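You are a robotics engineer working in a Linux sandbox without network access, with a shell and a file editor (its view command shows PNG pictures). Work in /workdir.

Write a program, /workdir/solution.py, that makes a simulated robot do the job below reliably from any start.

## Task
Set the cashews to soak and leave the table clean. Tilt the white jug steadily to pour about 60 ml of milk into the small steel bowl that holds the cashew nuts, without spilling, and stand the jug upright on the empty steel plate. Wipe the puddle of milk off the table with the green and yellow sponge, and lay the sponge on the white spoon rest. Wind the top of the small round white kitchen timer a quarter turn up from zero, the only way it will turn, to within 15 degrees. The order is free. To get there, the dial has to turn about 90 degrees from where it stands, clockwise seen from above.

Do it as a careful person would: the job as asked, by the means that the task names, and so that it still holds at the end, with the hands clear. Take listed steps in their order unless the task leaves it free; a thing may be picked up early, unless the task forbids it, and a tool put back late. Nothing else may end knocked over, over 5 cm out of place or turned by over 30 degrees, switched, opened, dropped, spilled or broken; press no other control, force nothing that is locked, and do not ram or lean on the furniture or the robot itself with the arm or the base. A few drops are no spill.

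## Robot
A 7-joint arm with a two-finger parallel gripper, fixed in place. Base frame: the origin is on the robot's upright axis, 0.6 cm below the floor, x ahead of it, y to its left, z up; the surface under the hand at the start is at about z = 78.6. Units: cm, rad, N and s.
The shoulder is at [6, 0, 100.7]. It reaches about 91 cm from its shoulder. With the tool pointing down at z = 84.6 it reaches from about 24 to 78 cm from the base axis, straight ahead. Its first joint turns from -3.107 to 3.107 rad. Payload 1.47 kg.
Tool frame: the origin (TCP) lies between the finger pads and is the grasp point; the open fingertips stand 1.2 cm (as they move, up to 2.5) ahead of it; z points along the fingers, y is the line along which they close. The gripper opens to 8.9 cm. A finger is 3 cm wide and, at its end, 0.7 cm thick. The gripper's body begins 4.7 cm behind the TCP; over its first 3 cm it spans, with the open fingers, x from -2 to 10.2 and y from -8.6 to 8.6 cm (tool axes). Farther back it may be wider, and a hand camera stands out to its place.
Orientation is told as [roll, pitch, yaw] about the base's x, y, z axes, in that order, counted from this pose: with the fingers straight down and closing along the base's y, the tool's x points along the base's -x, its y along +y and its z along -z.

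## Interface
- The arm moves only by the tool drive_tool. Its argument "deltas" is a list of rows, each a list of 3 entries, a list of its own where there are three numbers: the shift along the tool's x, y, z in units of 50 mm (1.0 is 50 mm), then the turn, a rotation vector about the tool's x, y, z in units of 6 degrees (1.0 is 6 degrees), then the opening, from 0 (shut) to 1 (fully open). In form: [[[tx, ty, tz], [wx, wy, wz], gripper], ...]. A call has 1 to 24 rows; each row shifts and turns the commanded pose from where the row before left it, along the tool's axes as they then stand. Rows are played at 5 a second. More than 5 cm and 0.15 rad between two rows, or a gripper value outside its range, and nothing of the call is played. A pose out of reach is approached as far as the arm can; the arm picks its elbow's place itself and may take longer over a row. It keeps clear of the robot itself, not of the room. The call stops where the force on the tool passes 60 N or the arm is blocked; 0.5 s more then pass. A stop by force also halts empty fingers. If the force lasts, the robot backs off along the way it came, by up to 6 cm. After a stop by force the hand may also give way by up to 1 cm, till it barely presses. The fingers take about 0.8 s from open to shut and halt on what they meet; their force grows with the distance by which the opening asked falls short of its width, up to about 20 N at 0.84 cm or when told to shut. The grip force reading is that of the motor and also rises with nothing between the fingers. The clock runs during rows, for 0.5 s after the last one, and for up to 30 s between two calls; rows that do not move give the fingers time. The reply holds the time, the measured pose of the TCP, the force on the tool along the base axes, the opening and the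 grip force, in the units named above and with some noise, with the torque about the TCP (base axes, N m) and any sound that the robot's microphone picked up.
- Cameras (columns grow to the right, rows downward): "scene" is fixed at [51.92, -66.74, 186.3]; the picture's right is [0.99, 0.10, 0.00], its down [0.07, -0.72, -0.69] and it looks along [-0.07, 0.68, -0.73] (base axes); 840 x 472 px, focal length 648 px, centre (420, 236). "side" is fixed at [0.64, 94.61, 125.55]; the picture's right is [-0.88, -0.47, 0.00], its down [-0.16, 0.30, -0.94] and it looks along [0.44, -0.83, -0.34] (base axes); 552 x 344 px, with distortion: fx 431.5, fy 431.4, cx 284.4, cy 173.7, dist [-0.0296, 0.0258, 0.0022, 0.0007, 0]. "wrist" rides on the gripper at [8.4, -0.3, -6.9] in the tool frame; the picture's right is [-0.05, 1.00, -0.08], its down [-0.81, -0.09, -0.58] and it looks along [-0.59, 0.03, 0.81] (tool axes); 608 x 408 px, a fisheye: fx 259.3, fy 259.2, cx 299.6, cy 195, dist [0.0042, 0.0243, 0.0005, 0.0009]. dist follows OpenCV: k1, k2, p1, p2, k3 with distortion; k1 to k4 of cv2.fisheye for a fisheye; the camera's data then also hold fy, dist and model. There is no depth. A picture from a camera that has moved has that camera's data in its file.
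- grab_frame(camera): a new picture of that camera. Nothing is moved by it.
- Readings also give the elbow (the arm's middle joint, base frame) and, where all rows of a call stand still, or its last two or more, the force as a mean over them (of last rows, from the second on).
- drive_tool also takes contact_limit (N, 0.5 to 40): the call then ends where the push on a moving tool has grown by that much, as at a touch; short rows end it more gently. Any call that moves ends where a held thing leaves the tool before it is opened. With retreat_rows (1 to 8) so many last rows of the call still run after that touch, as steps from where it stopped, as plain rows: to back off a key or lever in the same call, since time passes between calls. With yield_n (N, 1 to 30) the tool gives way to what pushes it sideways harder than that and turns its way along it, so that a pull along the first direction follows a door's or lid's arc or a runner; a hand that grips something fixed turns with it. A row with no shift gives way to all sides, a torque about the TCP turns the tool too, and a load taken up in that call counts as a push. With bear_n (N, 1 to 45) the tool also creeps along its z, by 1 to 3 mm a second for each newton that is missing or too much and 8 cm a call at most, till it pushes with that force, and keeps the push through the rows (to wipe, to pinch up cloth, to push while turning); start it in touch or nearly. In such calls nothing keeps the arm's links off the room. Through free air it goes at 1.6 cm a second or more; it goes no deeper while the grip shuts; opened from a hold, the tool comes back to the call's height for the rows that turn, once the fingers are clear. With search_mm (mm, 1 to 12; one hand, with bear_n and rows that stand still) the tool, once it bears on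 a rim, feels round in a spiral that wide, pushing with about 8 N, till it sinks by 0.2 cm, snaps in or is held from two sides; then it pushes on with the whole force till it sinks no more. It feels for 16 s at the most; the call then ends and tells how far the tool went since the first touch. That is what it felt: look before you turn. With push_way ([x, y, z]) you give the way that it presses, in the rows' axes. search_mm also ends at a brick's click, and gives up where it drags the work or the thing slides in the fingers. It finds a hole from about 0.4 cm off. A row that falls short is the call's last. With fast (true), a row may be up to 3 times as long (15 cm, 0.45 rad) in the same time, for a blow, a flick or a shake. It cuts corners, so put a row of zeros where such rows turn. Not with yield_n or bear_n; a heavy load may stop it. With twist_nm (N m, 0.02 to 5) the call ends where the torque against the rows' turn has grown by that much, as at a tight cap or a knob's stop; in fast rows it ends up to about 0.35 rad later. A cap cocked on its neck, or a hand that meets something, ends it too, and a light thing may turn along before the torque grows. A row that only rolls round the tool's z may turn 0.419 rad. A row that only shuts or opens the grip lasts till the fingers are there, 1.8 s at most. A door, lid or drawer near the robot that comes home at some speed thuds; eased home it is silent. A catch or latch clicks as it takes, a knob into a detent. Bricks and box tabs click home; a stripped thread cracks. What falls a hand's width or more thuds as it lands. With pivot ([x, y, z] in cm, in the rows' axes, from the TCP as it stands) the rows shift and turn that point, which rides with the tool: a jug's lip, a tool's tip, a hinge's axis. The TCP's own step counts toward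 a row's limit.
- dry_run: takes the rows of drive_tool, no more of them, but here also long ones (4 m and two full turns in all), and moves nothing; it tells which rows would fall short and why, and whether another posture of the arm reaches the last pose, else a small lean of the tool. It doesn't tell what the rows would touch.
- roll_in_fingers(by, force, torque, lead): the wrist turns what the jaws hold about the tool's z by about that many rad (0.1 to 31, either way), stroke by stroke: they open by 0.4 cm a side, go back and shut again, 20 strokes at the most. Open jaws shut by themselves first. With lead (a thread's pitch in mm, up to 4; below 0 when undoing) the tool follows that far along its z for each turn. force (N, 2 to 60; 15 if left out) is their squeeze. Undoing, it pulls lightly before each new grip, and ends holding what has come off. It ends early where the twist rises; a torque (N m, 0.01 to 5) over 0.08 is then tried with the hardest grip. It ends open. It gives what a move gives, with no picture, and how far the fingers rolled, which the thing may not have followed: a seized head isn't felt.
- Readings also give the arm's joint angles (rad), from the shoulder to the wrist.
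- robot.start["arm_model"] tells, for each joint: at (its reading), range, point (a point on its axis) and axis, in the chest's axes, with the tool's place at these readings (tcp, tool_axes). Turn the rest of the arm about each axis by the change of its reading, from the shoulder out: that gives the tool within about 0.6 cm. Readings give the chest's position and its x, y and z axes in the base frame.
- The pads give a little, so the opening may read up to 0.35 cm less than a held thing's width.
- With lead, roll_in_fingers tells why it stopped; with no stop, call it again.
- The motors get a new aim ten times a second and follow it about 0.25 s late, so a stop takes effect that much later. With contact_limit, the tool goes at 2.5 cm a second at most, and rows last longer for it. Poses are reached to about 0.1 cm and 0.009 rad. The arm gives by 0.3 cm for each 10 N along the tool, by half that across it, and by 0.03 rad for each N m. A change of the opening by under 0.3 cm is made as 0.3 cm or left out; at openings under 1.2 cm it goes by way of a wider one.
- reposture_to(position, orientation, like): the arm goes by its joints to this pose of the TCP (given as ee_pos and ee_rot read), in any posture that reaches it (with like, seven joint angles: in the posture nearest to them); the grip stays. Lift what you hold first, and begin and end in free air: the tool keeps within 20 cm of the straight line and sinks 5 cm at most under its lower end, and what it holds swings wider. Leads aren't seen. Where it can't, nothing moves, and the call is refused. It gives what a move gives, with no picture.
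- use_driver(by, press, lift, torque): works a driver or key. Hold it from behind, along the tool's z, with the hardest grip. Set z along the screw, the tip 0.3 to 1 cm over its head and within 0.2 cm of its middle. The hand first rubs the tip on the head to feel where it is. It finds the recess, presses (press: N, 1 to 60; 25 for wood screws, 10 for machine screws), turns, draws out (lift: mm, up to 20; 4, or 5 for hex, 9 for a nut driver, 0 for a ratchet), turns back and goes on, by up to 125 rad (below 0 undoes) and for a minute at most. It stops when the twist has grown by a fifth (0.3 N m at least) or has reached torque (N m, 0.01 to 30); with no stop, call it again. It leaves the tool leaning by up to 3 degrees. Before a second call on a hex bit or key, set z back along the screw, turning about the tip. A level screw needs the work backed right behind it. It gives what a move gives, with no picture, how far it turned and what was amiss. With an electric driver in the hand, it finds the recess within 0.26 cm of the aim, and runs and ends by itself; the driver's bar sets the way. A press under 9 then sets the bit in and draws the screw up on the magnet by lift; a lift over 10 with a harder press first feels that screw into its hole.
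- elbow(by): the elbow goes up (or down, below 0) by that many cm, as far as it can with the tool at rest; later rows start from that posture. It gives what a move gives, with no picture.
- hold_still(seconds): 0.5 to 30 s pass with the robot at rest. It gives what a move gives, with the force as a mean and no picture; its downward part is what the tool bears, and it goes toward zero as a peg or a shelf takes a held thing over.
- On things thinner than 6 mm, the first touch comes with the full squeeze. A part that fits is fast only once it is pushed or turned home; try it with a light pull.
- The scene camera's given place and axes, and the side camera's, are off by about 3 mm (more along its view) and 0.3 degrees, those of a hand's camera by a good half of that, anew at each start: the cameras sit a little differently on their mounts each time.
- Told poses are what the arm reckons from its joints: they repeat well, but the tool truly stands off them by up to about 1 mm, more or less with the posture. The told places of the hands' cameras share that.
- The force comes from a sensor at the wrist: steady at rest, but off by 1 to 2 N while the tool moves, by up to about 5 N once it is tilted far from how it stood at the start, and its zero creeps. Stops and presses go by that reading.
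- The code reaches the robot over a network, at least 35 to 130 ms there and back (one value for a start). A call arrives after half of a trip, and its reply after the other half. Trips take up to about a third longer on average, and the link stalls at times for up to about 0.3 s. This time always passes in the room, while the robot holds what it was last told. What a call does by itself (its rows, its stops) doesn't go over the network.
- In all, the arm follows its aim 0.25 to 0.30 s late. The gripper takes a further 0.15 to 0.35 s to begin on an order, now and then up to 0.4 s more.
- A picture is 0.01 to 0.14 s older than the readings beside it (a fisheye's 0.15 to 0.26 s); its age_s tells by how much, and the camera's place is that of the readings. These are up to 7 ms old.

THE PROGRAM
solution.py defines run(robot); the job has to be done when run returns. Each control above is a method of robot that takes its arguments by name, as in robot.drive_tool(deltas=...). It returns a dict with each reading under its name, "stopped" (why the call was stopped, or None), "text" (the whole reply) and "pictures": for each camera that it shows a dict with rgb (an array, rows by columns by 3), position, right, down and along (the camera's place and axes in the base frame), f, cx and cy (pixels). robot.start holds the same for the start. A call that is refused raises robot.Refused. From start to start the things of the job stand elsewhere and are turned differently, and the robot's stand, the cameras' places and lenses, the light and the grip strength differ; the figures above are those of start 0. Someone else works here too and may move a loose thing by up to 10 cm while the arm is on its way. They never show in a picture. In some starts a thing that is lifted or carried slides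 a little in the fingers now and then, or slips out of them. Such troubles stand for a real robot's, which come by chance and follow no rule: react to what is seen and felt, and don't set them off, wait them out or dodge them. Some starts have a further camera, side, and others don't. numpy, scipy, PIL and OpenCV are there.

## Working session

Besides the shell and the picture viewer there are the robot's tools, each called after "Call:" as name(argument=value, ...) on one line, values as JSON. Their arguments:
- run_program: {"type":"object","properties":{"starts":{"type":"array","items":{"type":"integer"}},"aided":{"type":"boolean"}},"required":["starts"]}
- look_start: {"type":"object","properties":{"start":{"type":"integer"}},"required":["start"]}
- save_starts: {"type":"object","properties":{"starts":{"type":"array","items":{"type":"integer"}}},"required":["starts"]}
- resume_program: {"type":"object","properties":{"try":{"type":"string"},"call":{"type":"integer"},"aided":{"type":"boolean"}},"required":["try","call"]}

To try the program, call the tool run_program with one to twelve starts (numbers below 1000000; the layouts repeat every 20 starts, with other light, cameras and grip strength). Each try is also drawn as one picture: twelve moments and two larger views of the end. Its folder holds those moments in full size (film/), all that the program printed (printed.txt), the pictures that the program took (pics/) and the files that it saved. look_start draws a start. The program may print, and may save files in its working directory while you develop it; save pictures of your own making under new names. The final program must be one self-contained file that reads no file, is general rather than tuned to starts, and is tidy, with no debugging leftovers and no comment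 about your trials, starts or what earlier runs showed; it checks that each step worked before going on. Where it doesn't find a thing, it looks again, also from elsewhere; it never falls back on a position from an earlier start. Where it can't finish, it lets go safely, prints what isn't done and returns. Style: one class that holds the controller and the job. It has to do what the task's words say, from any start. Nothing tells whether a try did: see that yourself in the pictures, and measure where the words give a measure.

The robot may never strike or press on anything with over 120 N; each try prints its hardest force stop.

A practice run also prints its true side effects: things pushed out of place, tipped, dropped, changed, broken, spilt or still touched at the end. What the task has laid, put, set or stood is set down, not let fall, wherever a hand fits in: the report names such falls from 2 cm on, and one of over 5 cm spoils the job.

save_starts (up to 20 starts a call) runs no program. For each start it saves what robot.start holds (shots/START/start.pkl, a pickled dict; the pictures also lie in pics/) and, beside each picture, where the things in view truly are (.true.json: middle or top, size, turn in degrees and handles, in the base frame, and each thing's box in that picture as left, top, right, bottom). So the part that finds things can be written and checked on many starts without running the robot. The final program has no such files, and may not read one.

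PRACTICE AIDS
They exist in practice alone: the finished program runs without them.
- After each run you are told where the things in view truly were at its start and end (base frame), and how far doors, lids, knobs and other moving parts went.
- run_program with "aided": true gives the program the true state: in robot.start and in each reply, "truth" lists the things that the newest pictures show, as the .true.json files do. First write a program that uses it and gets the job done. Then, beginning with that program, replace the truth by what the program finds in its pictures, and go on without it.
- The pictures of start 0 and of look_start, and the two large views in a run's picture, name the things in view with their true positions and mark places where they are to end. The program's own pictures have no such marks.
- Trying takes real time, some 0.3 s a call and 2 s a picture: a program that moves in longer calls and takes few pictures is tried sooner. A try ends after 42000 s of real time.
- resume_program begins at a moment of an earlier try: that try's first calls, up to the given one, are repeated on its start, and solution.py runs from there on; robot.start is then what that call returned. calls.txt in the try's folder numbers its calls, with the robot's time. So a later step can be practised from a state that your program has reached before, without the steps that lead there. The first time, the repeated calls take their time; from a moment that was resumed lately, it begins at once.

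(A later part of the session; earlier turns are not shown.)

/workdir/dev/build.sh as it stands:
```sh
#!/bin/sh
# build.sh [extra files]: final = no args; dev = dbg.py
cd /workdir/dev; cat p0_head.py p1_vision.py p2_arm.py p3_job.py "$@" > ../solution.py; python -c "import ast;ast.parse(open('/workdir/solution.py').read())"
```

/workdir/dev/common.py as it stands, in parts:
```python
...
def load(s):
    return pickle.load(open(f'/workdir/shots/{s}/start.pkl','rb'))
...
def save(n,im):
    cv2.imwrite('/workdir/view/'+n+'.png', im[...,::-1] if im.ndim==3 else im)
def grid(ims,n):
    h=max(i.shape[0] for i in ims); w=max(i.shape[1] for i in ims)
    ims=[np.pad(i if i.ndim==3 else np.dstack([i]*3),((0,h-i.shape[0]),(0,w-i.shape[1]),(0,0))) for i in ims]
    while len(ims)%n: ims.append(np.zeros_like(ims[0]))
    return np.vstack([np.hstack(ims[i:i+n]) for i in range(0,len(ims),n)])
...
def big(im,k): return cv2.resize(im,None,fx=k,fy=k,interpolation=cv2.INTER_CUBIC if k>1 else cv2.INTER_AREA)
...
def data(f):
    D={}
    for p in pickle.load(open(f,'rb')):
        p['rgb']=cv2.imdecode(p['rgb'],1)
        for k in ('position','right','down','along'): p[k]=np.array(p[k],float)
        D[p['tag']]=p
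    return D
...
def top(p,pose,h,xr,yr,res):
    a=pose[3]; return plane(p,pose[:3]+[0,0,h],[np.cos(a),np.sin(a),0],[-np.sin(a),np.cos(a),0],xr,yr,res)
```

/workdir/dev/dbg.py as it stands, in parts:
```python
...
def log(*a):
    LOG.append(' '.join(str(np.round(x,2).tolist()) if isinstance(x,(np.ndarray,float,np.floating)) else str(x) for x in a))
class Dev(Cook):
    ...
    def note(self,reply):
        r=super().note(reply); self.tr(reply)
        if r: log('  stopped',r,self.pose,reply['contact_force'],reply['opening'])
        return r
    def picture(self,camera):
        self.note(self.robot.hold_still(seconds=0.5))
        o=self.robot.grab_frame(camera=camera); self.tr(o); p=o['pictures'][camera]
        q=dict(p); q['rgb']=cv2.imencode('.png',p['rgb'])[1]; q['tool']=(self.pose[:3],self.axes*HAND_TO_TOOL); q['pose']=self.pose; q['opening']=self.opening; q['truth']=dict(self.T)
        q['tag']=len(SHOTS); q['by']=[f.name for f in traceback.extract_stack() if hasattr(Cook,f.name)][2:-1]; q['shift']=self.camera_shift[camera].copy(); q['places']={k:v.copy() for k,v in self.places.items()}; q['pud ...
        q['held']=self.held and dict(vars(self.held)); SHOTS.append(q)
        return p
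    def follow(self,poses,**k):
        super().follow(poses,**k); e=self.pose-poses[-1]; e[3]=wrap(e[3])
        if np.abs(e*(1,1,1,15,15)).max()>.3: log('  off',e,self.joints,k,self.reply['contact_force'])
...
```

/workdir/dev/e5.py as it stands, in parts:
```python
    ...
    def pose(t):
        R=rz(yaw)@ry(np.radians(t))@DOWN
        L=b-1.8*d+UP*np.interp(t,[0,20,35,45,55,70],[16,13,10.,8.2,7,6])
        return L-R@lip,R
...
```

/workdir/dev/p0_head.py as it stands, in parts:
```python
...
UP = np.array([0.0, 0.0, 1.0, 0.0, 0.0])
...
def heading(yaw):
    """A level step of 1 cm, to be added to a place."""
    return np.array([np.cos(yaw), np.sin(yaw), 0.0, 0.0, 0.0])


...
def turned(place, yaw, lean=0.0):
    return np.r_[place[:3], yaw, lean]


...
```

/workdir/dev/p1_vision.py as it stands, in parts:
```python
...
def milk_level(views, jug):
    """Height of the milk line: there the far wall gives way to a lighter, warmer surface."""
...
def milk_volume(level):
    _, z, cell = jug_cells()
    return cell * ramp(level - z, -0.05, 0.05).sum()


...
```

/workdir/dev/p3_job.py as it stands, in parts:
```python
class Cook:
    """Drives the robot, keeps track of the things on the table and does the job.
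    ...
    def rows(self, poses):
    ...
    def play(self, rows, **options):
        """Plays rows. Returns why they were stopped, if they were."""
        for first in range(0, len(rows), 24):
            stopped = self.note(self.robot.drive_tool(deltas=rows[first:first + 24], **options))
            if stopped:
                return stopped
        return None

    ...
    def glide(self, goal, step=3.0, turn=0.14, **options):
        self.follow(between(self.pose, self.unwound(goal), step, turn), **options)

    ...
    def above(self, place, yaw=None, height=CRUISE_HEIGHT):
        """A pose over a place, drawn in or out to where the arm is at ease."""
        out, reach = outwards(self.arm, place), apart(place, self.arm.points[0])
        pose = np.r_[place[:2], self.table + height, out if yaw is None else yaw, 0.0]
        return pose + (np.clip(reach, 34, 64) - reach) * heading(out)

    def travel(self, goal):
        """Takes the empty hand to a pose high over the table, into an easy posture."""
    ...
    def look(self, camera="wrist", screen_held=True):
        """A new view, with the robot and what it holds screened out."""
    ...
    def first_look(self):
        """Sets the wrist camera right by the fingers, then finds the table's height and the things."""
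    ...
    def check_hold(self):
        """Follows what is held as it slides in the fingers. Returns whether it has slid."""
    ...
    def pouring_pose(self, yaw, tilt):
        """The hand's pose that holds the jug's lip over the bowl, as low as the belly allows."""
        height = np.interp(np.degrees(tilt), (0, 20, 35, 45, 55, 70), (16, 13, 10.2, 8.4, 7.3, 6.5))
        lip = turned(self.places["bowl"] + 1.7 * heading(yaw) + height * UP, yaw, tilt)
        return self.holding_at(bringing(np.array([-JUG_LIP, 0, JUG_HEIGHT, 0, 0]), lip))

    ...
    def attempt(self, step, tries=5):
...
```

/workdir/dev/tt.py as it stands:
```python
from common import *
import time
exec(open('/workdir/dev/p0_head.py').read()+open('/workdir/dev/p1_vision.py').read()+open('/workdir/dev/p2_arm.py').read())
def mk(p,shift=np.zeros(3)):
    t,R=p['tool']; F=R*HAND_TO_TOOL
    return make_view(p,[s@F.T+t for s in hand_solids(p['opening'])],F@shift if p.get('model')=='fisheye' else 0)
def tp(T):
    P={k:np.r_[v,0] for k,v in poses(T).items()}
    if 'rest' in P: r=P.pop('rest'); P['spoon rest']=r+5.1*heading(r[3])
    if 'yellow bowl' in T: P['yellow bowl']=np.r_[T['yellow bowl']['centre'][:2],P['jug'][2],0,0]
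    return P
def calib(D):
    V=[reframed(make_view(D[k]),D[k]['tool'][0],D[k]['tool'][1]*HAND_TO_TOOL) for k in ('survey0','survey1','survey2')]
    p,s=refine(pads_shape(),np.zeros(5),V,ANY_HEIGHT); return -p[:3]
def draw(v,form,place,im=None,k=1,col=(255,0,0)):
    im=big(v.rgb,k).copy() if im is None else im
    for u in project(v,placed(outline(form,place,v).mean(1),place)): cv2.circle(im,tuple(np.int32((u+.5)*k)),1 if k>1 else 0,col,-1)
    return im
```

Call:
run_program(starts=[20,28], aided=true)

```text
start 20: the program ran to its end; ended at 330 s after 254 calls; force stops 0; side effects: none; picture: runs/010_start20/film.png
truly, at the start (base frame, cm): milk jug middle [61.3, 1.1, 83.6], turned -166.0 degrees; cashew bowl middle [50.1, 13.7, 80.6], turned -180.0 degrees; steel serving plate middle [70.8, 27.8, 79.8], turned -42.0 degrees; sponge middle [38.4, 38.8, 80.2]; spoon rest middle [59.7, 42.2, 80.0], turned -149.0 degrees; dial middle [25.7, 32.6, 83.4], turned to 0.0 degrees (shut 0.0, open 355.0); kitchen timer middle [25.7, 32.6, 80.3], turned 8.0 degrees; power key middle [22.9, 65.3, 84.5], slid to -0.0 (shut 0.0, open 0.1); menu key middle [21.1, 67.1, 84.5], slid to -0.0 (shut 0.0, open 0.1); up key middle [19.4, 68.8, 84.5], slid to -0.0 (shut 0.0, open 0.1)
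truly, at the end (base frame, cm): milk jug middle [70.9, 27.9, 84.0], turned 23.0 degrees; cashew bowl middle [50.0, 13.7, 80.6], turned -180.0 degrees; steel serving plate middle [70.8, 27.8, 79.8], turned -42.0 degrees; sponge middle [38.5, 38.9, 80.2]; spoon rest middle [59.7, 42.2, 80.0], turned -149.0 degrees; dial middle [26.0, 33.1, 83.4], turned to 87.9 degrees (shut 0.0, open 355.0); kitchen timer middle [26.0, 33.1, 80.3], turned 7.0 degrees; plantain slice middle [45.0, 48.1, 79.9]; plantain slice middle [44.7, 51.1, 80.3]; plantain slice middle [42.5, 53.1, 79.5]; plantain slice middle [43.4, 55.1, 80.7]; plantain slice middle [48.4, 49.9, 79.5]; yellow bowl middle [47.1, 53.7, 81.2], turned -45.0 degrees; plantain slice middle [47.2, 53.5, 79.6]; cashew middle [49.9, 14.2, 79.6], turned 14.0 degrees; plantain slice middle [43.5, 58.2, 79.8]
truly, parts that move: dial turns from 0 (shut) to 355 (open) degrees: 0 at the start, 0 to 89 on the way, 87.9 at the end; power key slides from 0 (shut) to 1 (open) mm: -0 at the start, -0 to -0 on the way, -0 at the end; menu key slides from 0 (shut) to 1 (open) mm: -0 at the start, -0 to -0 on the way, -0 at the end; up key slides from 0 (shut) to 1 (open) mm: -0 at the start, -0 to -0 on the way, -0 at the end
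poured 56 ml
lay_sponge: the spoon rest is no longer where it was
lay_sponge: the spoon rest is no longer where it was
lay_sponge: the spoon rest is no longer where it was
lay_sponge: the spoon rest is no longer where it was
lay_sponge: the spoon rest is no longer where it was
wound the timer by 89 degrees
not done: laying the sponge on the spoon rest

start 28: the program ran to its end; ended at 259 s after 175 calls; force stops 0; side effects: none; picture: runs/010_start28/film.png
truly, at the start (base frame, cm): milk jug middle [34.4, -23.8, 82.4], turned -74.0 degrees; cashew bowl middle [45.9, -21.7, 79.5], turned -89.0 degrees; steel serving plate middle [67.0, -23.5, 78.6], turned -73.0 degrees; sponge middle [32.8, 4.4, 79.0]; spoon rest middle [65.7, -5.5, 78.8], turned -163.0 degrees; dial middle [40.4, 36.6, 82.2], turned to 0.0 degrees (shut 0.0, open 355.0); cashew middle [46.1, -23.9, 78.2], turned -72.0 degrees; cashew middle [43.9, -21.8, 78.2], turned -158.0 degrees; cashew middle [46.0, -22.2, 78.2], turned -63.0 degrees; cashew middle [45.6, -20.9, 78.3], turned 114.0 degrees; cashew middle [47.9, -21.7, 78.2], turned 23.0 degrees; cashew middle [45.9, -19.6, 78.2], turned 111.0 degrees; wooden spatula middle [73.7, -36.8, 78.0], turned 8.0 degrees
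truly, at the end (base frame, cm): milk jug middle [68.2, -23.9, 82.8], turned -20.0 degrees; cashew bowl middle [45.9, -21.7, 79.5], turned -89.0 degrees; steel serving plate middle [67.0, -23.5, 78.6], turned -73.0 degrees; sponge middle [61.0, -6.5, 80.6]; spoon rest middle [65.7, -5.5, 78.8], turned -163.0 degrees; dial middle [41.2, 37.3, 82.2], turned to 87.7 degrees (shut 0.0, open 355.0); menu key middle [51.9, 38.6, 83.3], slid to -0.0 (shut 0.0, open 0.1); power key middle [52.1, 36.0, 83.3], slid to -0.0 (shut 0.0, open 0.1); up key middle [51.6, 41.0, 83.3], slid to -0.0 (shut 0.0, open 0.1); kitchen timer middle [41.2, 37.3, 79.1], turned 164.0 degrees; down key middle [50.5, 52.4, 83.3], slid to -0.0 (shut 0.0, open 0.1); timer key middle [50.2, 54.7, 83.3], slid to -0.0 (shut 0.0, open 0.1); lock key middle [50.0, 57.1, 83.3], slid to -0.0 (shut 0.0, open 0.1); induction cooker middle [66.5, 48.7, 80.4], turned -84.0 degrees; red kadai pan middle [70.5, 49.3, 88.0], turned -84.0 degrees; plantain slice middle [61.7, 15.3, 79.5]
truly, parts that move: dial turns from 0 (shut) to 355 (open) degrees: 0 at the start, 0 to 89 on the way, 87.7 at the end; up key slides from 0 (shut) to 1 (open) mm: -0 at the start, -0 to -0 on the way, -0 at the end; menu key slides from 0 (shut) to 1 (open) mm: -0 at the start, -0 to -0 on the way, -0 at the end; power key slides from 0 (shut) to 1 (open) mm: -0 at the start, -0 to -0 on the way, -0 at the end; down key slides from 0 (shut) to 1 (open) mm: -0 at the start, -0 to -0 on the way, -0 at the end; timer key slides from 0 (shut) to 1 (open) mm: -0 at the start, -0 to -0 on the way, -0 at the end; lock key slides from 0 (shut) to 1 (open) mm: -0 at the start, -0 to -0 on the way, -0 at the end
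poured 71 ml
wound the timer by 90 degrees
all done
```

```bash
cd /workdir; cat runs/010_start28/log.txt | cut -c1-220; grep -E "weigh|spoon|off|tilt|take_jug" runs/010_start20/log.txt | cut -c1-200 | head -20
```

```text
11.0 #2 first_look -> 
26.6 #3 track jug -> 0.41 [33.64, -22.0, 77.12, 4.99, 0.0]
31.5 #4 track jug -> 0.27 [33.84, -21.88, 77.12, 4.99, 0.0]
40.0 #7 surround jug -> 
41.8 #7 set_fingers 7.8 ->  6.17 [-0.3, 0.3, 0.0] 7.81 0.0
43.6 #7 set_fingers 5.0 ->  6.18 [-0.7, 0.7, 0.8] 7.23 27.3
44.6 #8 fit_in_hand ->  [0.0, 0.0, -6.18, 0.01, 0.01] 0.65
44.6 #8 take_hold jug ->  [0.0, -0.0, -6.18, -0.0, -0.0] op 7.23 27.5 true [1.86, 0.01, -1.1] 0 lean -0.11
44.6 #8 take_jug ->  milk 213.18 table 77.32 [77.4, 79.8] [0.62, 0.26, 0.0]
52.7 #9 fit_in_hand ->  [0.04, 0.0, -6.22, 0.02, 0.01] 0.57
52.7 #9 check_hold -> False [0.0, -0.0, -6.18, -0.0, -0.0] op 7.23 28.0 true [1.88, 0.04, -1.11] 0 lean 0.17
53.9 #10 track bowl -> 0.25 [46.12, -21.76, 77.32, 0.0, 0.0]
81.5 #10 weigh -> 353.65
86.0 #11 fit_in_hand ->  [0.0, 0.0, -6.22, 0.02, 0.01] 0.6
86.0 #11 check_hold -> False [0.0, -0.0, -6.18, -0.0, -0.0] op 7.23 27.8 true [1.83, 0.02, -1.11] 30 lean 29.56
97.3 #11 tilt_jug -1.72 0.95 ->  [-0.6, 0.11, -0.01, 2.13, -0.0, 0.9, 1.11]
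122.5 #11 weigh -> 280.62
122.5 #11 pour_milk -> 
122.5 #11 take_jug ->  milk 213.18 table 77.32 [77.4, 79.8] [0.62, 0.26, 0.0]
128.4 #12 track plate -> 0.13 [66.84, -23.48, 77.32, 0.0, 0.0]
129.7 #13 fit_in_hand ->  [-0.04, 0.0, -6.3, 0.01, 0.02] 0.41
129.7 #13 fit_in_hand ->  [-0.04, 0.0, -6.3, 0.01, 0.02] 0.41
129.7 #13 fit_in_hand ->  [-0.04, 0.0, -6.3, 0.01, 0.02] 0.41
129.7 #13 fit_in_hand ->  [-0.04, 0.0, -6.3, 0.01, 0.02] 0.41
129.7 #13 fit_in_hand ->  [-0.68, 0.0, -7.14, -0.02, -0.05] 0.28
129.7 #13 fit_in_hand ->  [-0.04, 0.0, -6.3, 0.01, 0.02] 0.41
129.7 #13 fit_in_hand ->  [-0.04, 0.0, -6.3, 0.01, 0.02] 0.41
129.7 #13 fit_in_hand ->  [-0.04, 0.0, -6.3, 0.01, 0.02] 0.41
129.7 #13 fit_in_hand ->  [-0.04, 0.0, -6.3, 0.01, 0.02] 0.41
129.7 #13 fit_in_hand ->  [-0.04, 0.0, -6.3, 0.01, 0.02] 0.41
129.7 #13 fit_in_hand ->  [-0.04, 0.0, -6.3, 0.01, 0.02] 0.41
129.7 #13 fit_in_hand ->  [-0.04, 0.0, -6.3, 0.01, 0.02] 0.41
129.7 #13 fit_in_hand ->  [-0.04, 0.0, -6.3, 0.01, 0.02] 0.41
129.7 #13 fit_in_hand ->  [-0.04, 0.0, -6.3, 0.01, 0.02] 0.41
129.7 #13 fit_in_hand ->  [-0.04, 0.0, -6.3, 0.01, 0.02] 0.41
129.7 #13 fit_in_hand ->  [-0.04, 0.0, -6.3, 0.01, 0.02] 0.41
129.7 #13 fit_in_hand ->  [-0.04, 0.0, -6.3, 0.01, 0.02] 0.41
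129.7 #13 fit_in_hand ->  [-0.04, 0.0, -6.3, 0.01, 0.02] 0.41
129.7 #13 fit_in_hand ->  [-0.04, 0.0, -6.3, 0.01, 0.02] 0.41
129.7 #13 check_hold -> False [0.0, -0.0, -6.18, -0.0, -0.0] op 7.23 27.7 true [1.85, 0.09, -1.07] 0 lean -0.11
  stopped stopped in row 10: the force on the tool changed by as much as was asked; the commanded pose now lies on the row's line, as far along as the tool got [66.43, -23.32, 83.9, -0.37, -0.0] [-0.1, 0.3, -1.4] 7.23
134.1 #13 touch_down 3.0 3 ->  6.58 [-0.1, 0.3, -1.4] 7.23 27.7
135.7 #13 set_fingers 8.9 ->  6.58 [-0.1, 0.5, -0.1] 8.9 0.2
138.7 #14 track jug -> 0.1 [66.38, -23.32, 77.72, -0.35, 0.0]
138.7 #14 stand_jug -> 
143.6 #15 find_puddle -> 
146.9 #16 track sponge -> 0.06 [32.64, 4.48, 77.32, 1.2, 0.0]
152.3 #17 track sponge -> 0.25 [32.72, 4.28, 77.32, 1.19, 0.0]
154.2 #17 set_fingers 7.8 ->  9.35 [0.0, 0.2, 0.0] 7.81 0.1
159.4 #18 surround sponge -> 
161.3 #18 set_fingers 4.6 ->  3.54 [-0.6, 0.2, 4.0] 4.83 7.4
162.4 #19 fit_in_hand ->  [0.04, 0.0, -3.46, 0.02, -0.02] 0.73
162.4 #19 take_hold sponge ->  [0.04, -0.0, -3.54, -0.0, -0.0] op 4.83 8.2 true [0.14, 0.09, -1.86] None lean 0.29
167.8 #20 fit_in_hand ->  [0.0, 0.0, -4.02, 0.01, -0.05] 0.71
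167.8 #20 check_hold -> True [0.0, 0.0, -4.1, -0.01, -0.02] op 4.8 6.3 true [0.16, 0.04, -2.2] None lean 0.17
  stopped stopped in row 13: the force on the tool changed by as much as was asked; the commanded pose now lies on the row's line, as far along as the tool got [38.74, -9.98, 81.09, 1.48, 0.02] [-0.3, 0.4, 2.0] 4.83
173.1 #21 touch_down 2.0 3 ->  3.77 [-0.3, 0.4, 2.0] 4.83 6.9
  off [0.28, -0.08, -0.36, 0.0, 0.0] [0.08, -0.11, -0.4, 2.69, -0.03, 0.56, -1.77] {'bear_n': 5} [2.8, 0.0, 4.5]
  off [-0.35, 0.09, -0.26, 0.0, -0.0] [0.07, -0.22, -0.38, 2.66, -0.09, 0.7, -1.72] {} [-0.3, -0.4, 0.2]
188.7 #22 wipe_puddle -> 
193.4 #23 track spoon rest -> 12.31 [61.28, -6.88, 77.32, 0.15, 0.0]
195.7 #24 track spoon rest -> 0.14 [61.36, -6.88, 77.32, 6.42, 0.0]
199.8 #25 fit_in_hand ->  [-0.04, 0.0, -4.06, 0.0, -0.06] 0.45
199.8 #25 fit_in_hand ->  [-0.8, 0.0, -2.66, 0.0, -0.38] 0.36
199.8 #25 fit_in_hand ->  [-1.04, 0.0, -4.46, 0.0, -0.01] 0.31
199.8 #25 fit_in_hand ->  [-1.04, 0.0, -4.46, 0.0, -0.01] 0.31
199.8 #25 fit_in_hand ->  [-0.56, 0.0, -4.82, 0.02, -0.33] 0.42
199.8 #25 fit_in_hand ->  [-1.04, 0.0, -4.46, 0.0, -0.01] 0.31
199.8 #25 fit_in_hand ->  [-1.04, 0.0, -4.46, 0.0, -0.01] 0.31
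199.8 #25 fit_in_hand ->  [-0.04, 0.0, -4.06, 0.0, -0.06] 0.45
199.8 #25 fit_in_hand ->  [-0.04, 0.0, -4.06, 0.0, -0.06] 0.45
199.8 #25 fit_in_hand ->  [-0.48, 0.0, -3.58, 0.0, 0.16] 0.24
199.8 #25 fit_in_hand ->  [-0.56, 0.0, -4.82, 0.02, -0.33] 0.42
199.8 #25 fit_in_hand ->  [-0.04, 0.0, -4.06, 0.0, -0.06] 0.45
199.8 #25 fit_in_hand ->  [-0.04, 0.0, -4.06, 0.0, -0.06] 0.45
199.8 #25 fit_in_hand ->  [-0.04, 0.0, -4.06, 0.0, -0.06] 0.45
199.8 #25 fit_in_hand ->  [-0.04, 0.0, -4.06, 0.0, -0.06] 0.45
199.8 #25 fit_in_hand ->  [-0.04, 0.0, -4.06, 0.0, -0.06] 0.45
199.8 #25 fit_in_hand ->  [-0.04, 0.0, -4.06, 0.0, -0.06] 0.45
199.8 #25 fit_in_hand ->  [-0.04, 0.0, -4.06, 0.0, -0.06] 0.45
199.8 #25 fit_in_hand ->  [-0.04, 0.0, -4.06, 0.0, -0.06] 0.45
199.8 #25 check_hold -> False [0.0, 0.0, -4.1, -0.01, -0.02] op 4.8 5.8 true [0.09, 0.07, -2.2] None lean 1.6
  stopped stopped in row 12: the force on the tool changed by as much as was asked; the commanded pose now lies on the row's line, as far along as the tool got [60.82, -6.93, 82.38, 0.14, 0.02] [0.0, 0.3, 1.2] 4.83
204.2 #25 touch_down 3.0 2.5 ->  5.06 [0.0, 0.3, 1.2] 4.83 6.2
206.0 #25 set_fingers 8.9 ->  5.01 [-0.1, 0.3, -0.1] 8.9 0.0
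209.3 #26 track sponge -> 1.0 [60.23, -6.4, 78.28, 0.1, 0.0]
209.3 #26 lay_sponge -> 
213.1 #27 track timer -> 0.16 [40.28, 36.48, 77.32, 0.0, 0.0]
213.1 #27 track sponge ->  [60.23, -6.4, 78.28, 0.1, 0.0]
213.1 #27 track spoon rest ->  [61.36, -6.88, 77.32, 6.42, 0.0]
213.1 #27 track plate ->  [66.84, -23.48, 77.32, 0.0, 0.0]
216.1 #28 track timer -> 0.06 [40.32, 36.52, 77.32, 0.0, 0.0]
216.1 #28 find_index -> 1.42
218.1 #29 track timer -> 0.0 [40.32, 36.52, 77.32, 0.0, 0.0]
222.0 #30 surround timer -> 
223.7 #30 set_fingers 6.8 ->  6.03 [-0.1, 0.4, 0.4] 6.78 0.1
225.3 #30 set_fingers 4.9 ->  6.05 [0.1, 0.5, 0.5] 6.21 27.9
232.7 #30 set_fingers 8.9 ->  6.06 [0.0, 0.4, 0.0] 8.9 0.1
  off [-0.46, -0.43, -1.37, -0.01, -0.0] [0.88, 0.26, -0.06, 2.07, 0.02, 0.82, 1.57] {} [-0.2, 0.4, 0.0]
233.9 #30 turn_dial 1.59 18 ->  90.71
238.7 #31 track timer -> 0.5 [40.76, 36.76, 77.32, 0.0, 0.0]
238.7 #31 find_index 1.42 -> 1.3
240.7 #32 track timer -> 0.0 [40.76, 36.76, 77.32, 0.0, 0.0]
244.5 #33 surround timer -> 
246.2 #33 set_fingers 6.8 ->  5.99 [-0.1, 0.4, 0.1] 6.78 0.0
248.0 #33 set_fingers 4.9 ->  5.99 [0.1, 0.3, 0.3] 6.21 27.7
252.8 #33 set_fingers 8.9 ->  5.99 [-0.2, 0.4, 0.0] 8.9 0.0
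  off [-0.35, -0.35, -1.6, 0.0, -0.01] [0.63, 0.28, 0.19, 2.06, -0.07, 0.81, -0.44] {} [0.0, 0.4, -0.1]
254.2 #33 turn_dial 0.13 24 ->  90.67
256.0 #34 track timer -> 0.51 [41.08, 37.16, 77.32, 0.0, 0.0]
256.0 #34 find_index 1.3 -> 1.29
256.0 #34 wind_timer -> 
45.6 #8 take_jug ->  milk 211.34 table 78.56 [78.6, 81.0] [0.7, 0.36, 0.0]
84.3 #10 weigh -> 416.12
100.5 #11 tilt_jug -0.92 0.95 ->  [0.12, 0.12, 0.08, 2.09, -0.02, 0.94, 1.12]
126.3 #11 weigh -> 358.16
126.3 #11 take_jug ->  milk 211.34 table 78.56 [78.6, 81.0] [0.7, 0.36, 0.0]
  off [0.13, 0.01, -0.37, -0.0, 0.01] [0.65, 0.06, -0.1, 2.45, 0.0, 0.63, 1.12] {'bear_n': 5} [3.4, -0.1, 4.2]
198.8 #23 track spoon rest -> 12.62 [55.6, 39.52, 78.56, 0.46, 0.0]
201.0 #24 track spoon rest -> 12.65 [55.08, 39.2, 78.56, 3.73, 0.0]
203.5 #25 track spoon rest -> 12.61 [55.52, 39.44, 78.56, 0.48, 0.0]
205.7 #26 track spoon rest -> 12.57 [54.96, 39.12, 78.56, 3.78, 0.0]
208.1 #27 track spoon rest -> 0.95 [55.24, 39.12, 78.56, 3.61, 0.0]
208.1 lay_sponge RAISED the spoon rest is no longer where it was
211.8 #29 track spoon rest -> 0.62 [55.12, 39.24, 78.56, 3.72, 0.0]
214.2 #30 track spoon rest -> 12.68 [55.64, 39.48, 78.56, 0.46, 0.0]
216.7 #31 track spoon rest -> 12.73 [55.12, 39.2, 78.56, 3.71, 0.0]
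219.1 #32 track spoon rest -> 12.62 [55.56, 39.44, 78.56, 0.46, 0.0]
221.3 #33 track spoon rest -> 12.56 [55.16, 39.24, 78.56, 3.71, 0.0]
221.3 lay_sponge RAISED the spoon rest is no longer where it was
224.9 #35 track spoon rest -> 12.63 [55.6, 39.48, 78.56, 0.46, 0.0]
227.3 #36 track spoon rest -> 12.69 [55.12, 39.24, 78.56, 3.71, 0.0]
```

View /workdir/runs/010_start28/film.png

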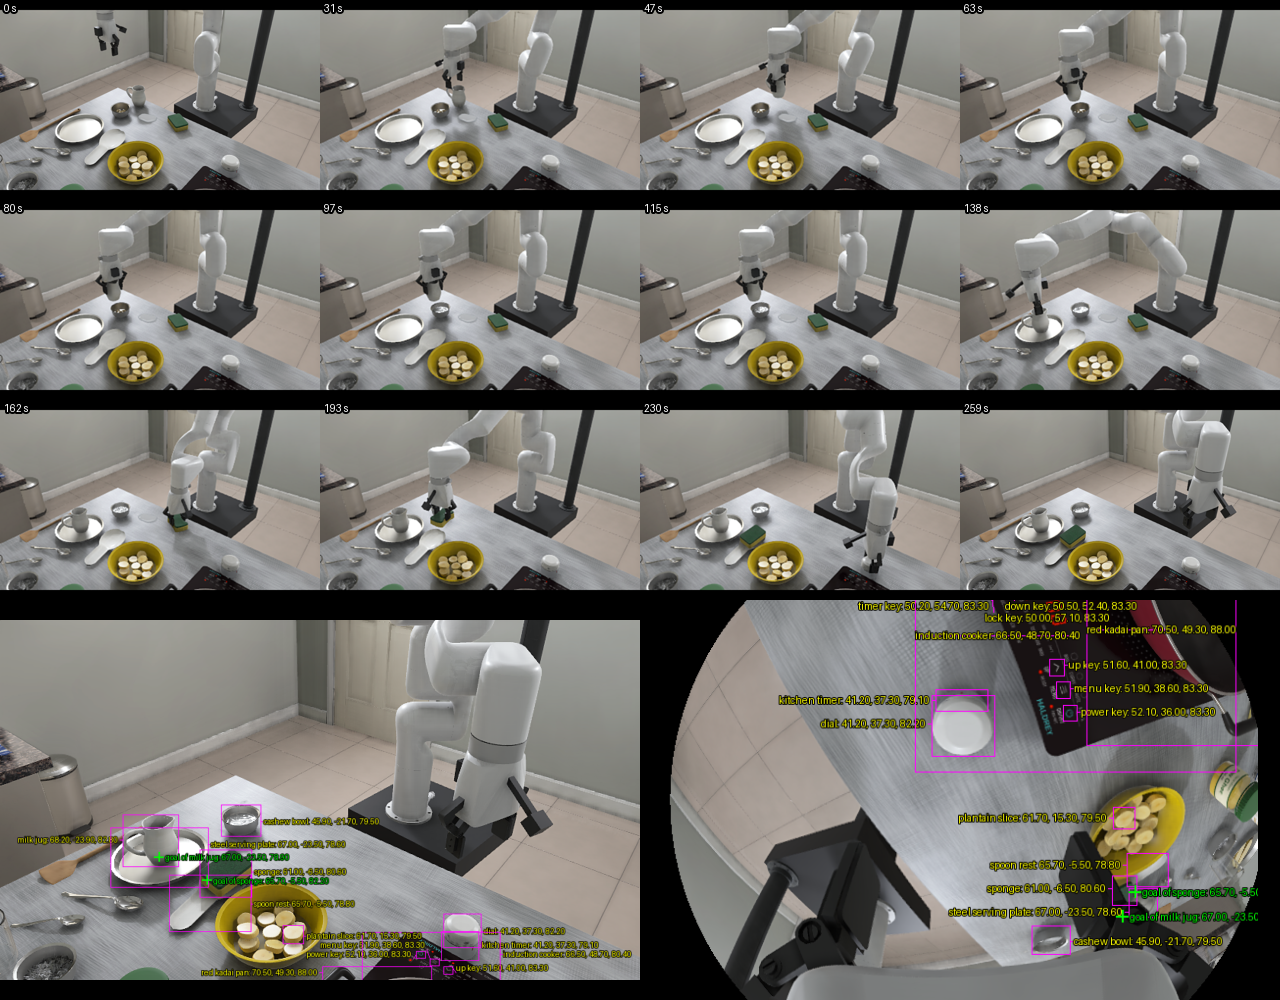

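```bash
cd /workdir/dev; cat >> tt.py <<'EOF'
def shots(run):
    f=sorted(glob.glob(f'/workdir/runs/{run}/shots.pkl'))[-1]
    return list(data(f).values())
def vw(p): return mk(p,p['shift'])
def label(im,t):
    im=im.copy(); cv2.putText(im,str(t),(4,16),0,.5,(255,255,0),1); return im
EOF
cat > t4.py <<'EOF'
from tt import *
ims=[]
for r in ('010_start20','010_start28'):
    S=shots(r); p=S[14]; P=tp(p['truth']); j=P['jug']+.4*UP
    l=milk_level([vw(p)],j); print(l,milk_volume(l[0]))
    ims+=[label(S[i]['rgb'],i) for i in (10,14,22,23,25,26)]
save('a',big(grid(ims,3),.85))
EOF
python t4.py
```

```text
(np.float64(5.300000000000002), np.float64(0.0056871142652299665)) 155.4600000000001
(np.float64(5.060000000000001), np.float64(0.006330151488815529)) 147.7488000000001
```

View /workdir/view/a.png

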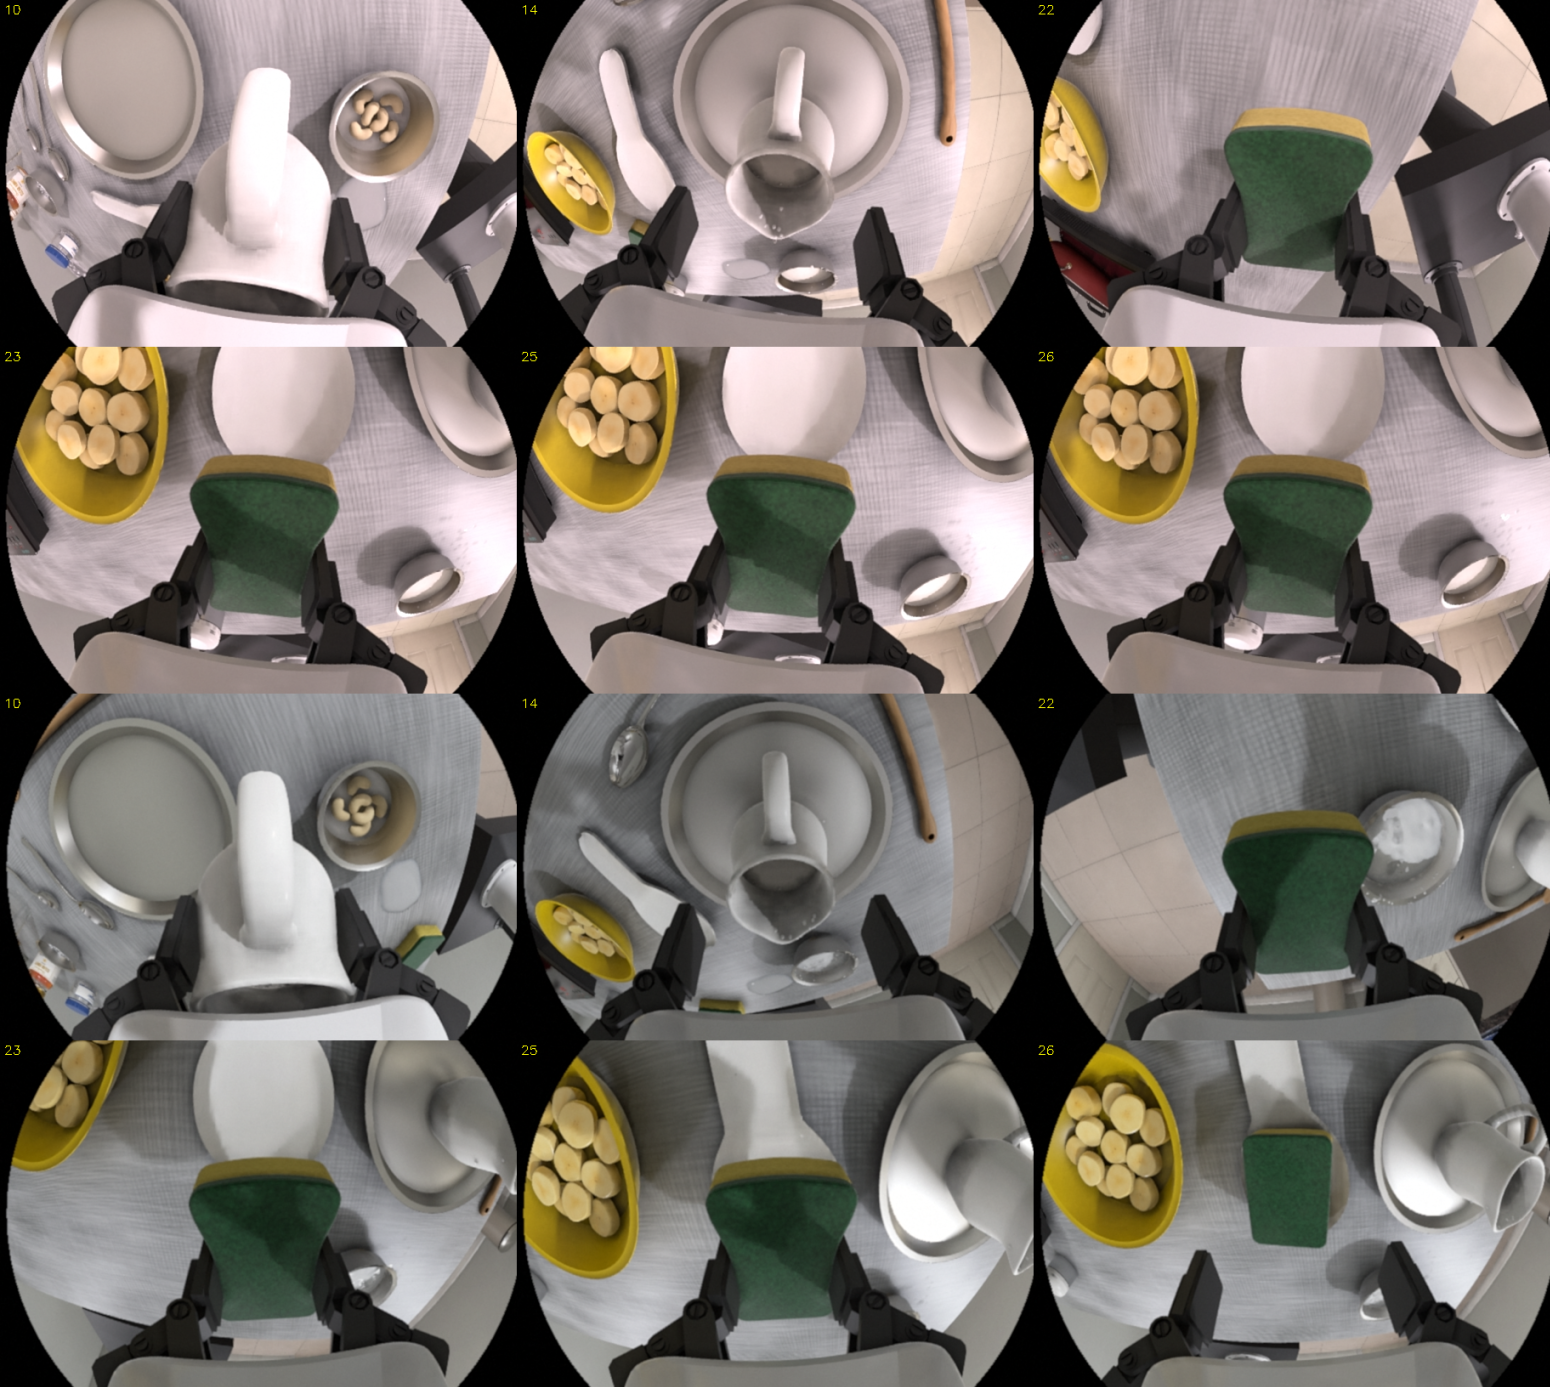

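```bash
cd /workdir/dev; cat > t4.py <<'EOF'
from tt import *
ims=[]
for r in ('010_start20','010_start28'):
    S=shots(r); P=tp(S[14]['truth'])
    for i in (10,15):
        ims.append(top(S[i],turned(P['bowl'],S[11]['pose'][3])[:4],0,(-10,16),(-9,9),.04))
save('a',grid(ims,2))
EOF
python t4.py; ls ../runs/010_start20/film
```

```text
00_0s.png
01_30s.png
02_47s.png
03_66s.png
04_82s.png
05_106s.png
06_130s.png
07_164s.png
08_192s.png
09_225s.png
10_278s.png
11_330s.png
```

View /workdir/view/a.png

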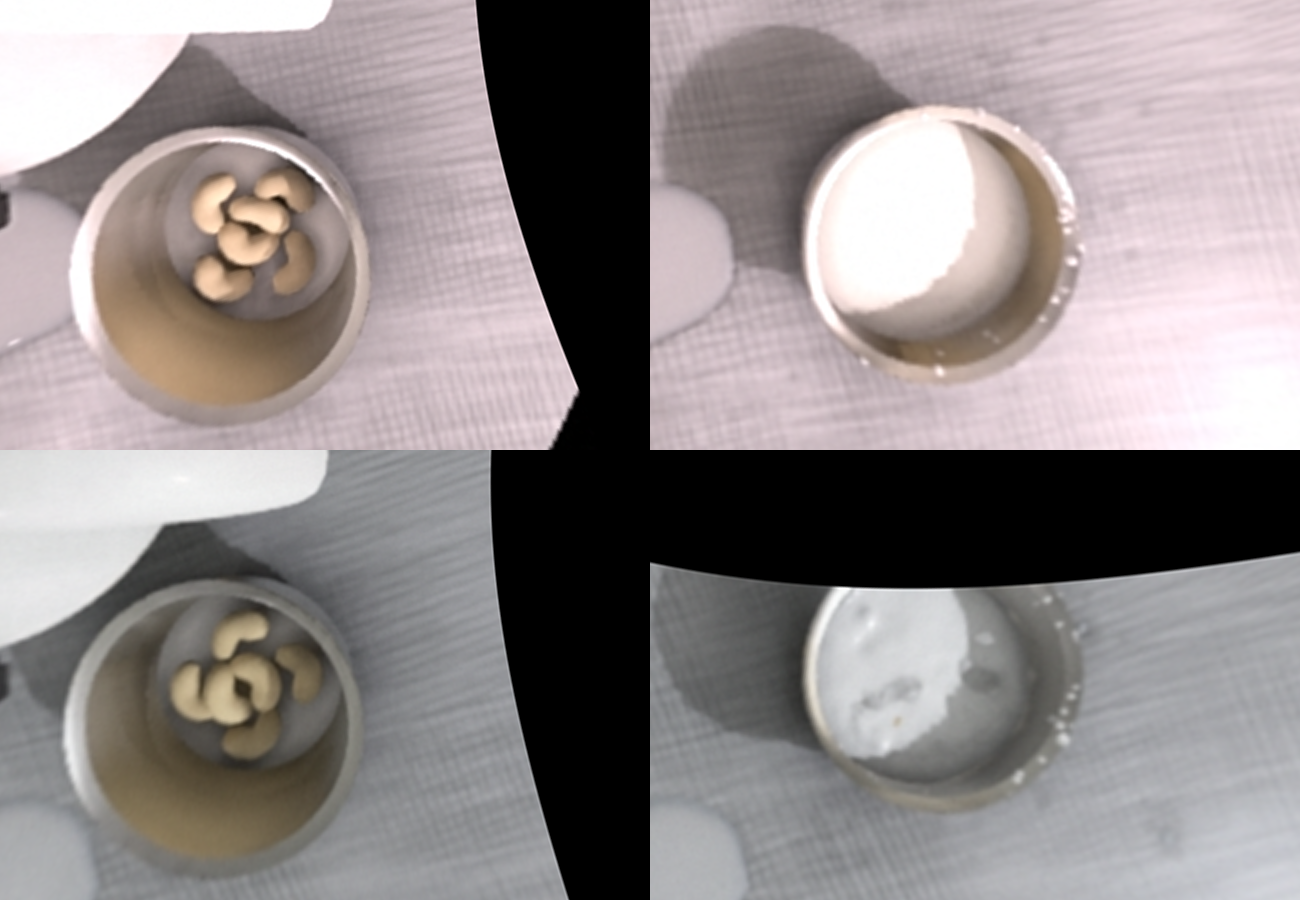

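```bash
cd /workdir; grep -rl "pushed" runs/*/*.txt | head; ls runs/005_start0; for r in 005_start0 010_start28; do for f in $(ls runs/$r/pics/*.true.json | sed -n '1p;$p'); do python - <<EOF
import json
print("$f",[(t['centre'],t.get('yaw'),t.get('tilt')) for t in json.load(open("$f"))['things'] if 'cashew' in t['name']])
EOF
done; done; cat dev/e4.py; cat runs/005_start0/printed.txt | cut -c1-250 | tail -22
```

```text
calls.txt
film
film.png
pics
printed.txt
solution.py
def run(robot):
    s=X(robot)
    j=s.T['milk jug']; z0=j['foot_top_z'][0]
    a=np.radians(j['yaw']); h=np.array([np.cos(a),np.sin(a),0]); c=np.array(j['centre'])-1.83*h; c[2]=z0
    b=np.array(s.T['cashew bowl']['centre']); b[2]=z0
    pl=np.array(s.T['steel serving plate']['centre']); pl[2]=z0
    R=rz(a+np.pi)@DOWN
    def weigh(tag,n=4):
        F=[s.hold(1.5)['mean force'] for i in range(n)]; print(tag,np.mean(F,0).round(3),np.std(F,0).round(3),s.o['torque'],s.o['opening'])
    s.jump(c+[0,0,22],R,2.5); s.pic()
    s.go(c+[0,0,14],R); weigh('empty')
    G=8.7
    s.go(c+[0,0,G],R,step=1); s.grip(.8); s.grip(.5,5); s.st(); s.pic()
    s.go(c+[0,0,G+7],R,step=1); weigh('full'); s.pic(); print(s.T['milk jug'])
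    yaw=3.0; d=np.array([np.cos(yaw),np.sin(yaw),0]); lip=np.array([-3.9,0,G-10])
    def pose(t):
        R=rz(yaw)@ry(np.radians(t))@DOWN
        L=b-1.5*d+UP*np.interp(t,[0,20,35,55,80],[16,13,10.5,8,7])
        return L-R@lip,R
    s.go(*pose(0),step=1.5,turn=.1); weigh('full'); s.pic(); print(s.o['joint angles'])
    for t in (15,25,30,33,36,39,42,45,48,51,54,57):
        s.go(*pose(t),step=1,turn=.05 if t<31 else .012); weigh(t,2); s.pic(); s.pic('scene'); print('   ',s.T['milk jug']['tilt'],s.o['text'].count('\n'))
    print(s.o['text'])
    for t in (45,30,15,0):
        s.go(*pose(t),step=1,turn=.05); s.pic()
    weigh('after'); s.pic('scene'); print(s.T['milk jug'],s.T['cashew bowl'])
    s.go(pl+[0,0,G+6],rz(yaw)@DOWN,step=1.5); s.st(s.o['joint angles']); weigh('after')
    s.go(pl+[0,0,G+1.5],rz(yaw)@DOWN,step=1)
    s.go(pl+[0,0,G-.5],rz(yaw)@DOWN,step=.1,contact_limit=3); s.st(); s.pic();  print(s.T['milk jug'])
    s.grip(1); s.go(s.p+[0,0,6],step=1); weigh('empty'); s.pic(); print(s.T['milk jug'])
    s.go(b+[0,0,18]+d*4); s.pic(); s.go(b+[0,0,9]+d*3); s.pic(); s.pic('scene')
ee_rot: [0.005, 0.997, 3.005]
contact_force: [-0.5, 0.2, -4.3]
mean force: [-0.49, 0.18, -4.28]
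torque: [0.01, 0.1, -0.03]
opening: 6.24
grip_force: 19.8
joint angles: [0.171, 0.014, 0.169, 2.47, -2.154, 0.487, 2.484]
elbow: [11.4, 1.8, 129.89]
chest position: [0.02, -0.0, 100.7]
chest axes: [[1.0, 0.0, -0.0001], [0.0, 1.0, 0.0], [0.0001, 0.0, 1.0]]
after [-0.212 -0.025 -4.1  ] [0.011 0.005 0.01 ] [-0.01, -0.09, -0.02] 6.24
{'name': 'milk jug', 'centre': [56.7, 12.6, 88.9], 'size': [11.5, 7.5, 10.0], 'yaw': -7.0, 'tilt': 18, 'foot_top_z': [82.4, 95.5], 'handles': [[62.1, 11.9, 88.5]]} {'name': 'cashew bowl', 'centre': [50.0, 13.8, 80.6], 'size': [9.6, 9.4, 4.1], 'yaw': 
off 0.39 0.005 [70.8 27.8 93.3] [0.384, 1.175, 0.129, 0.309, -0.12, 1.656, 0.562]
[0.384, 1.175, 0.129, 0.309, -0.12, 1.656, 0.562] t 140.5 p [70.51, 27.55, 93.25] r [-0.002, 0.003, 3.004] F [-0.7, -0.3, -3.8] M [0.05, -0.15, -0.02] op 6.24 gf 19.8
after [-0.162  0.012 -4.11 ] [0.004 0.004 0.007] [0.0, -0.05, 0.0] 6.24
STOP stopped in row 9: the force on the tool changed by as much as was asked; the commanded pose now lies on the row's line, as far along as the tool got
off 1.51 0.002 [70.8 27.8 86.8] [0.368, 1.031, 0.099, 0.714, -0.086, 1.398, 0.574]
 t 152.9 p [70.8, 27.86, 88.31] r [-0.002, 0.0, 3.001] F [-0.2, -0.1, -2.0] M [0.01, -0.06, -0.01] op 6.24 gf 20.1
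{'name': 'milk jug', 'centre': [72.1, 27.5, 84.0], 'size': [11.5, 7.5, 10.0], 'yaw': -7.0, 'tilt': 18, 'foot_top_z': [77.4, 90.5], 'handles': [[77.5, 26.8, 83.6]]}
off 2.06 0.011 [70.8 27.9 94.3] [0.384, 1.091, 0.091, 0.496, -0.087, 1.559, 0.574]
empty [-0.085  0.042  0.062] [0.011 0.004 0.013] [-0.01, -0.02, -0.02] 8.88
{'name': 'milk jug', 'centre': [69.1, 28.1, 84.0], 'size': [11.5, 7.5, 10.0], 'yaw': -5.0, 'tilt': 0, 'foot_top_z': [79.0, 89.0], 'handles': [[74.4, 27.6, 85.3]]}ls: cannot access 'runs/005_start0/pics/*.true.json': No such file or directory
ls: cannot access 'runs/010_start28/pics/*.true.json': No such file or directory
```

```bash
cd /workdir/dev; cat > x1.py <<'EOF'

def tilt_jug(self,yaw,tilt):
    def sweep(start, end, degrees):
        count = int(abs(end - start) / np.radians(degrees)) + 2
        return [self.pouring_pose(yaw, angle) for angle in np.linspace(start, end, count)[1:]]
    tilt=np.radians(54); brink=np.radians(30)
    self.follow(sweep(0, brink, 2.2)); self.check_hold()
    self.follow(sweep(brink, tilt, 1.2)); F=[]; t0=self.reply['clock']
    for i in range(10):
        self.note(self.robot.hold_still(seconds=.5)); F.append((round(self.reply['clock']-t0,1),self.reply['mean force'][2]))
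    self.check_hold(); self.picture('scene')
    log('X hold',F[-1][0],[round(100*(f-F[0][1])) for t,f in F],'lean',np.degrees(self.pose[4]),self.T['milk jug']['tilt'],self.reply['grip_force'])
    self.play(self.rows(sweep(self.pose[4] + self.held.place[4], 0, 3.5)))
Dev.tilt_jug=tilt_jug
w0=Dev.weigh
def weigh(self):
    w=[Cook.weigh(self,12) for i in range(2)]; log('X w',np.array(w)); return np.mean(w)
Dev.weigh=weigh
def work(self):
    self.first_look(); self.attempt(self.pour_milk); self.attempt(self.stand_jug)
    j=self.places['jug']; V=[]
    for dx,z in ((2.5,13),(1,12.3)):
        self.glide(j+dx*heading(j[3])+z*UP); V.append(self.look())
    l=milk_level(V,j); log('X level',*l,'before',self.milk,'by level',self.milk-milk_volume(l[0]),'by weight',self.poured)
    self.travel(self.above(self.places['bowl'])); self.glide(self.above(self.places['bowl'],height=10)); self.look()
Dev.work=work
EOF
./build.sh dbg.py x1.py
```

```text
(no output)
```

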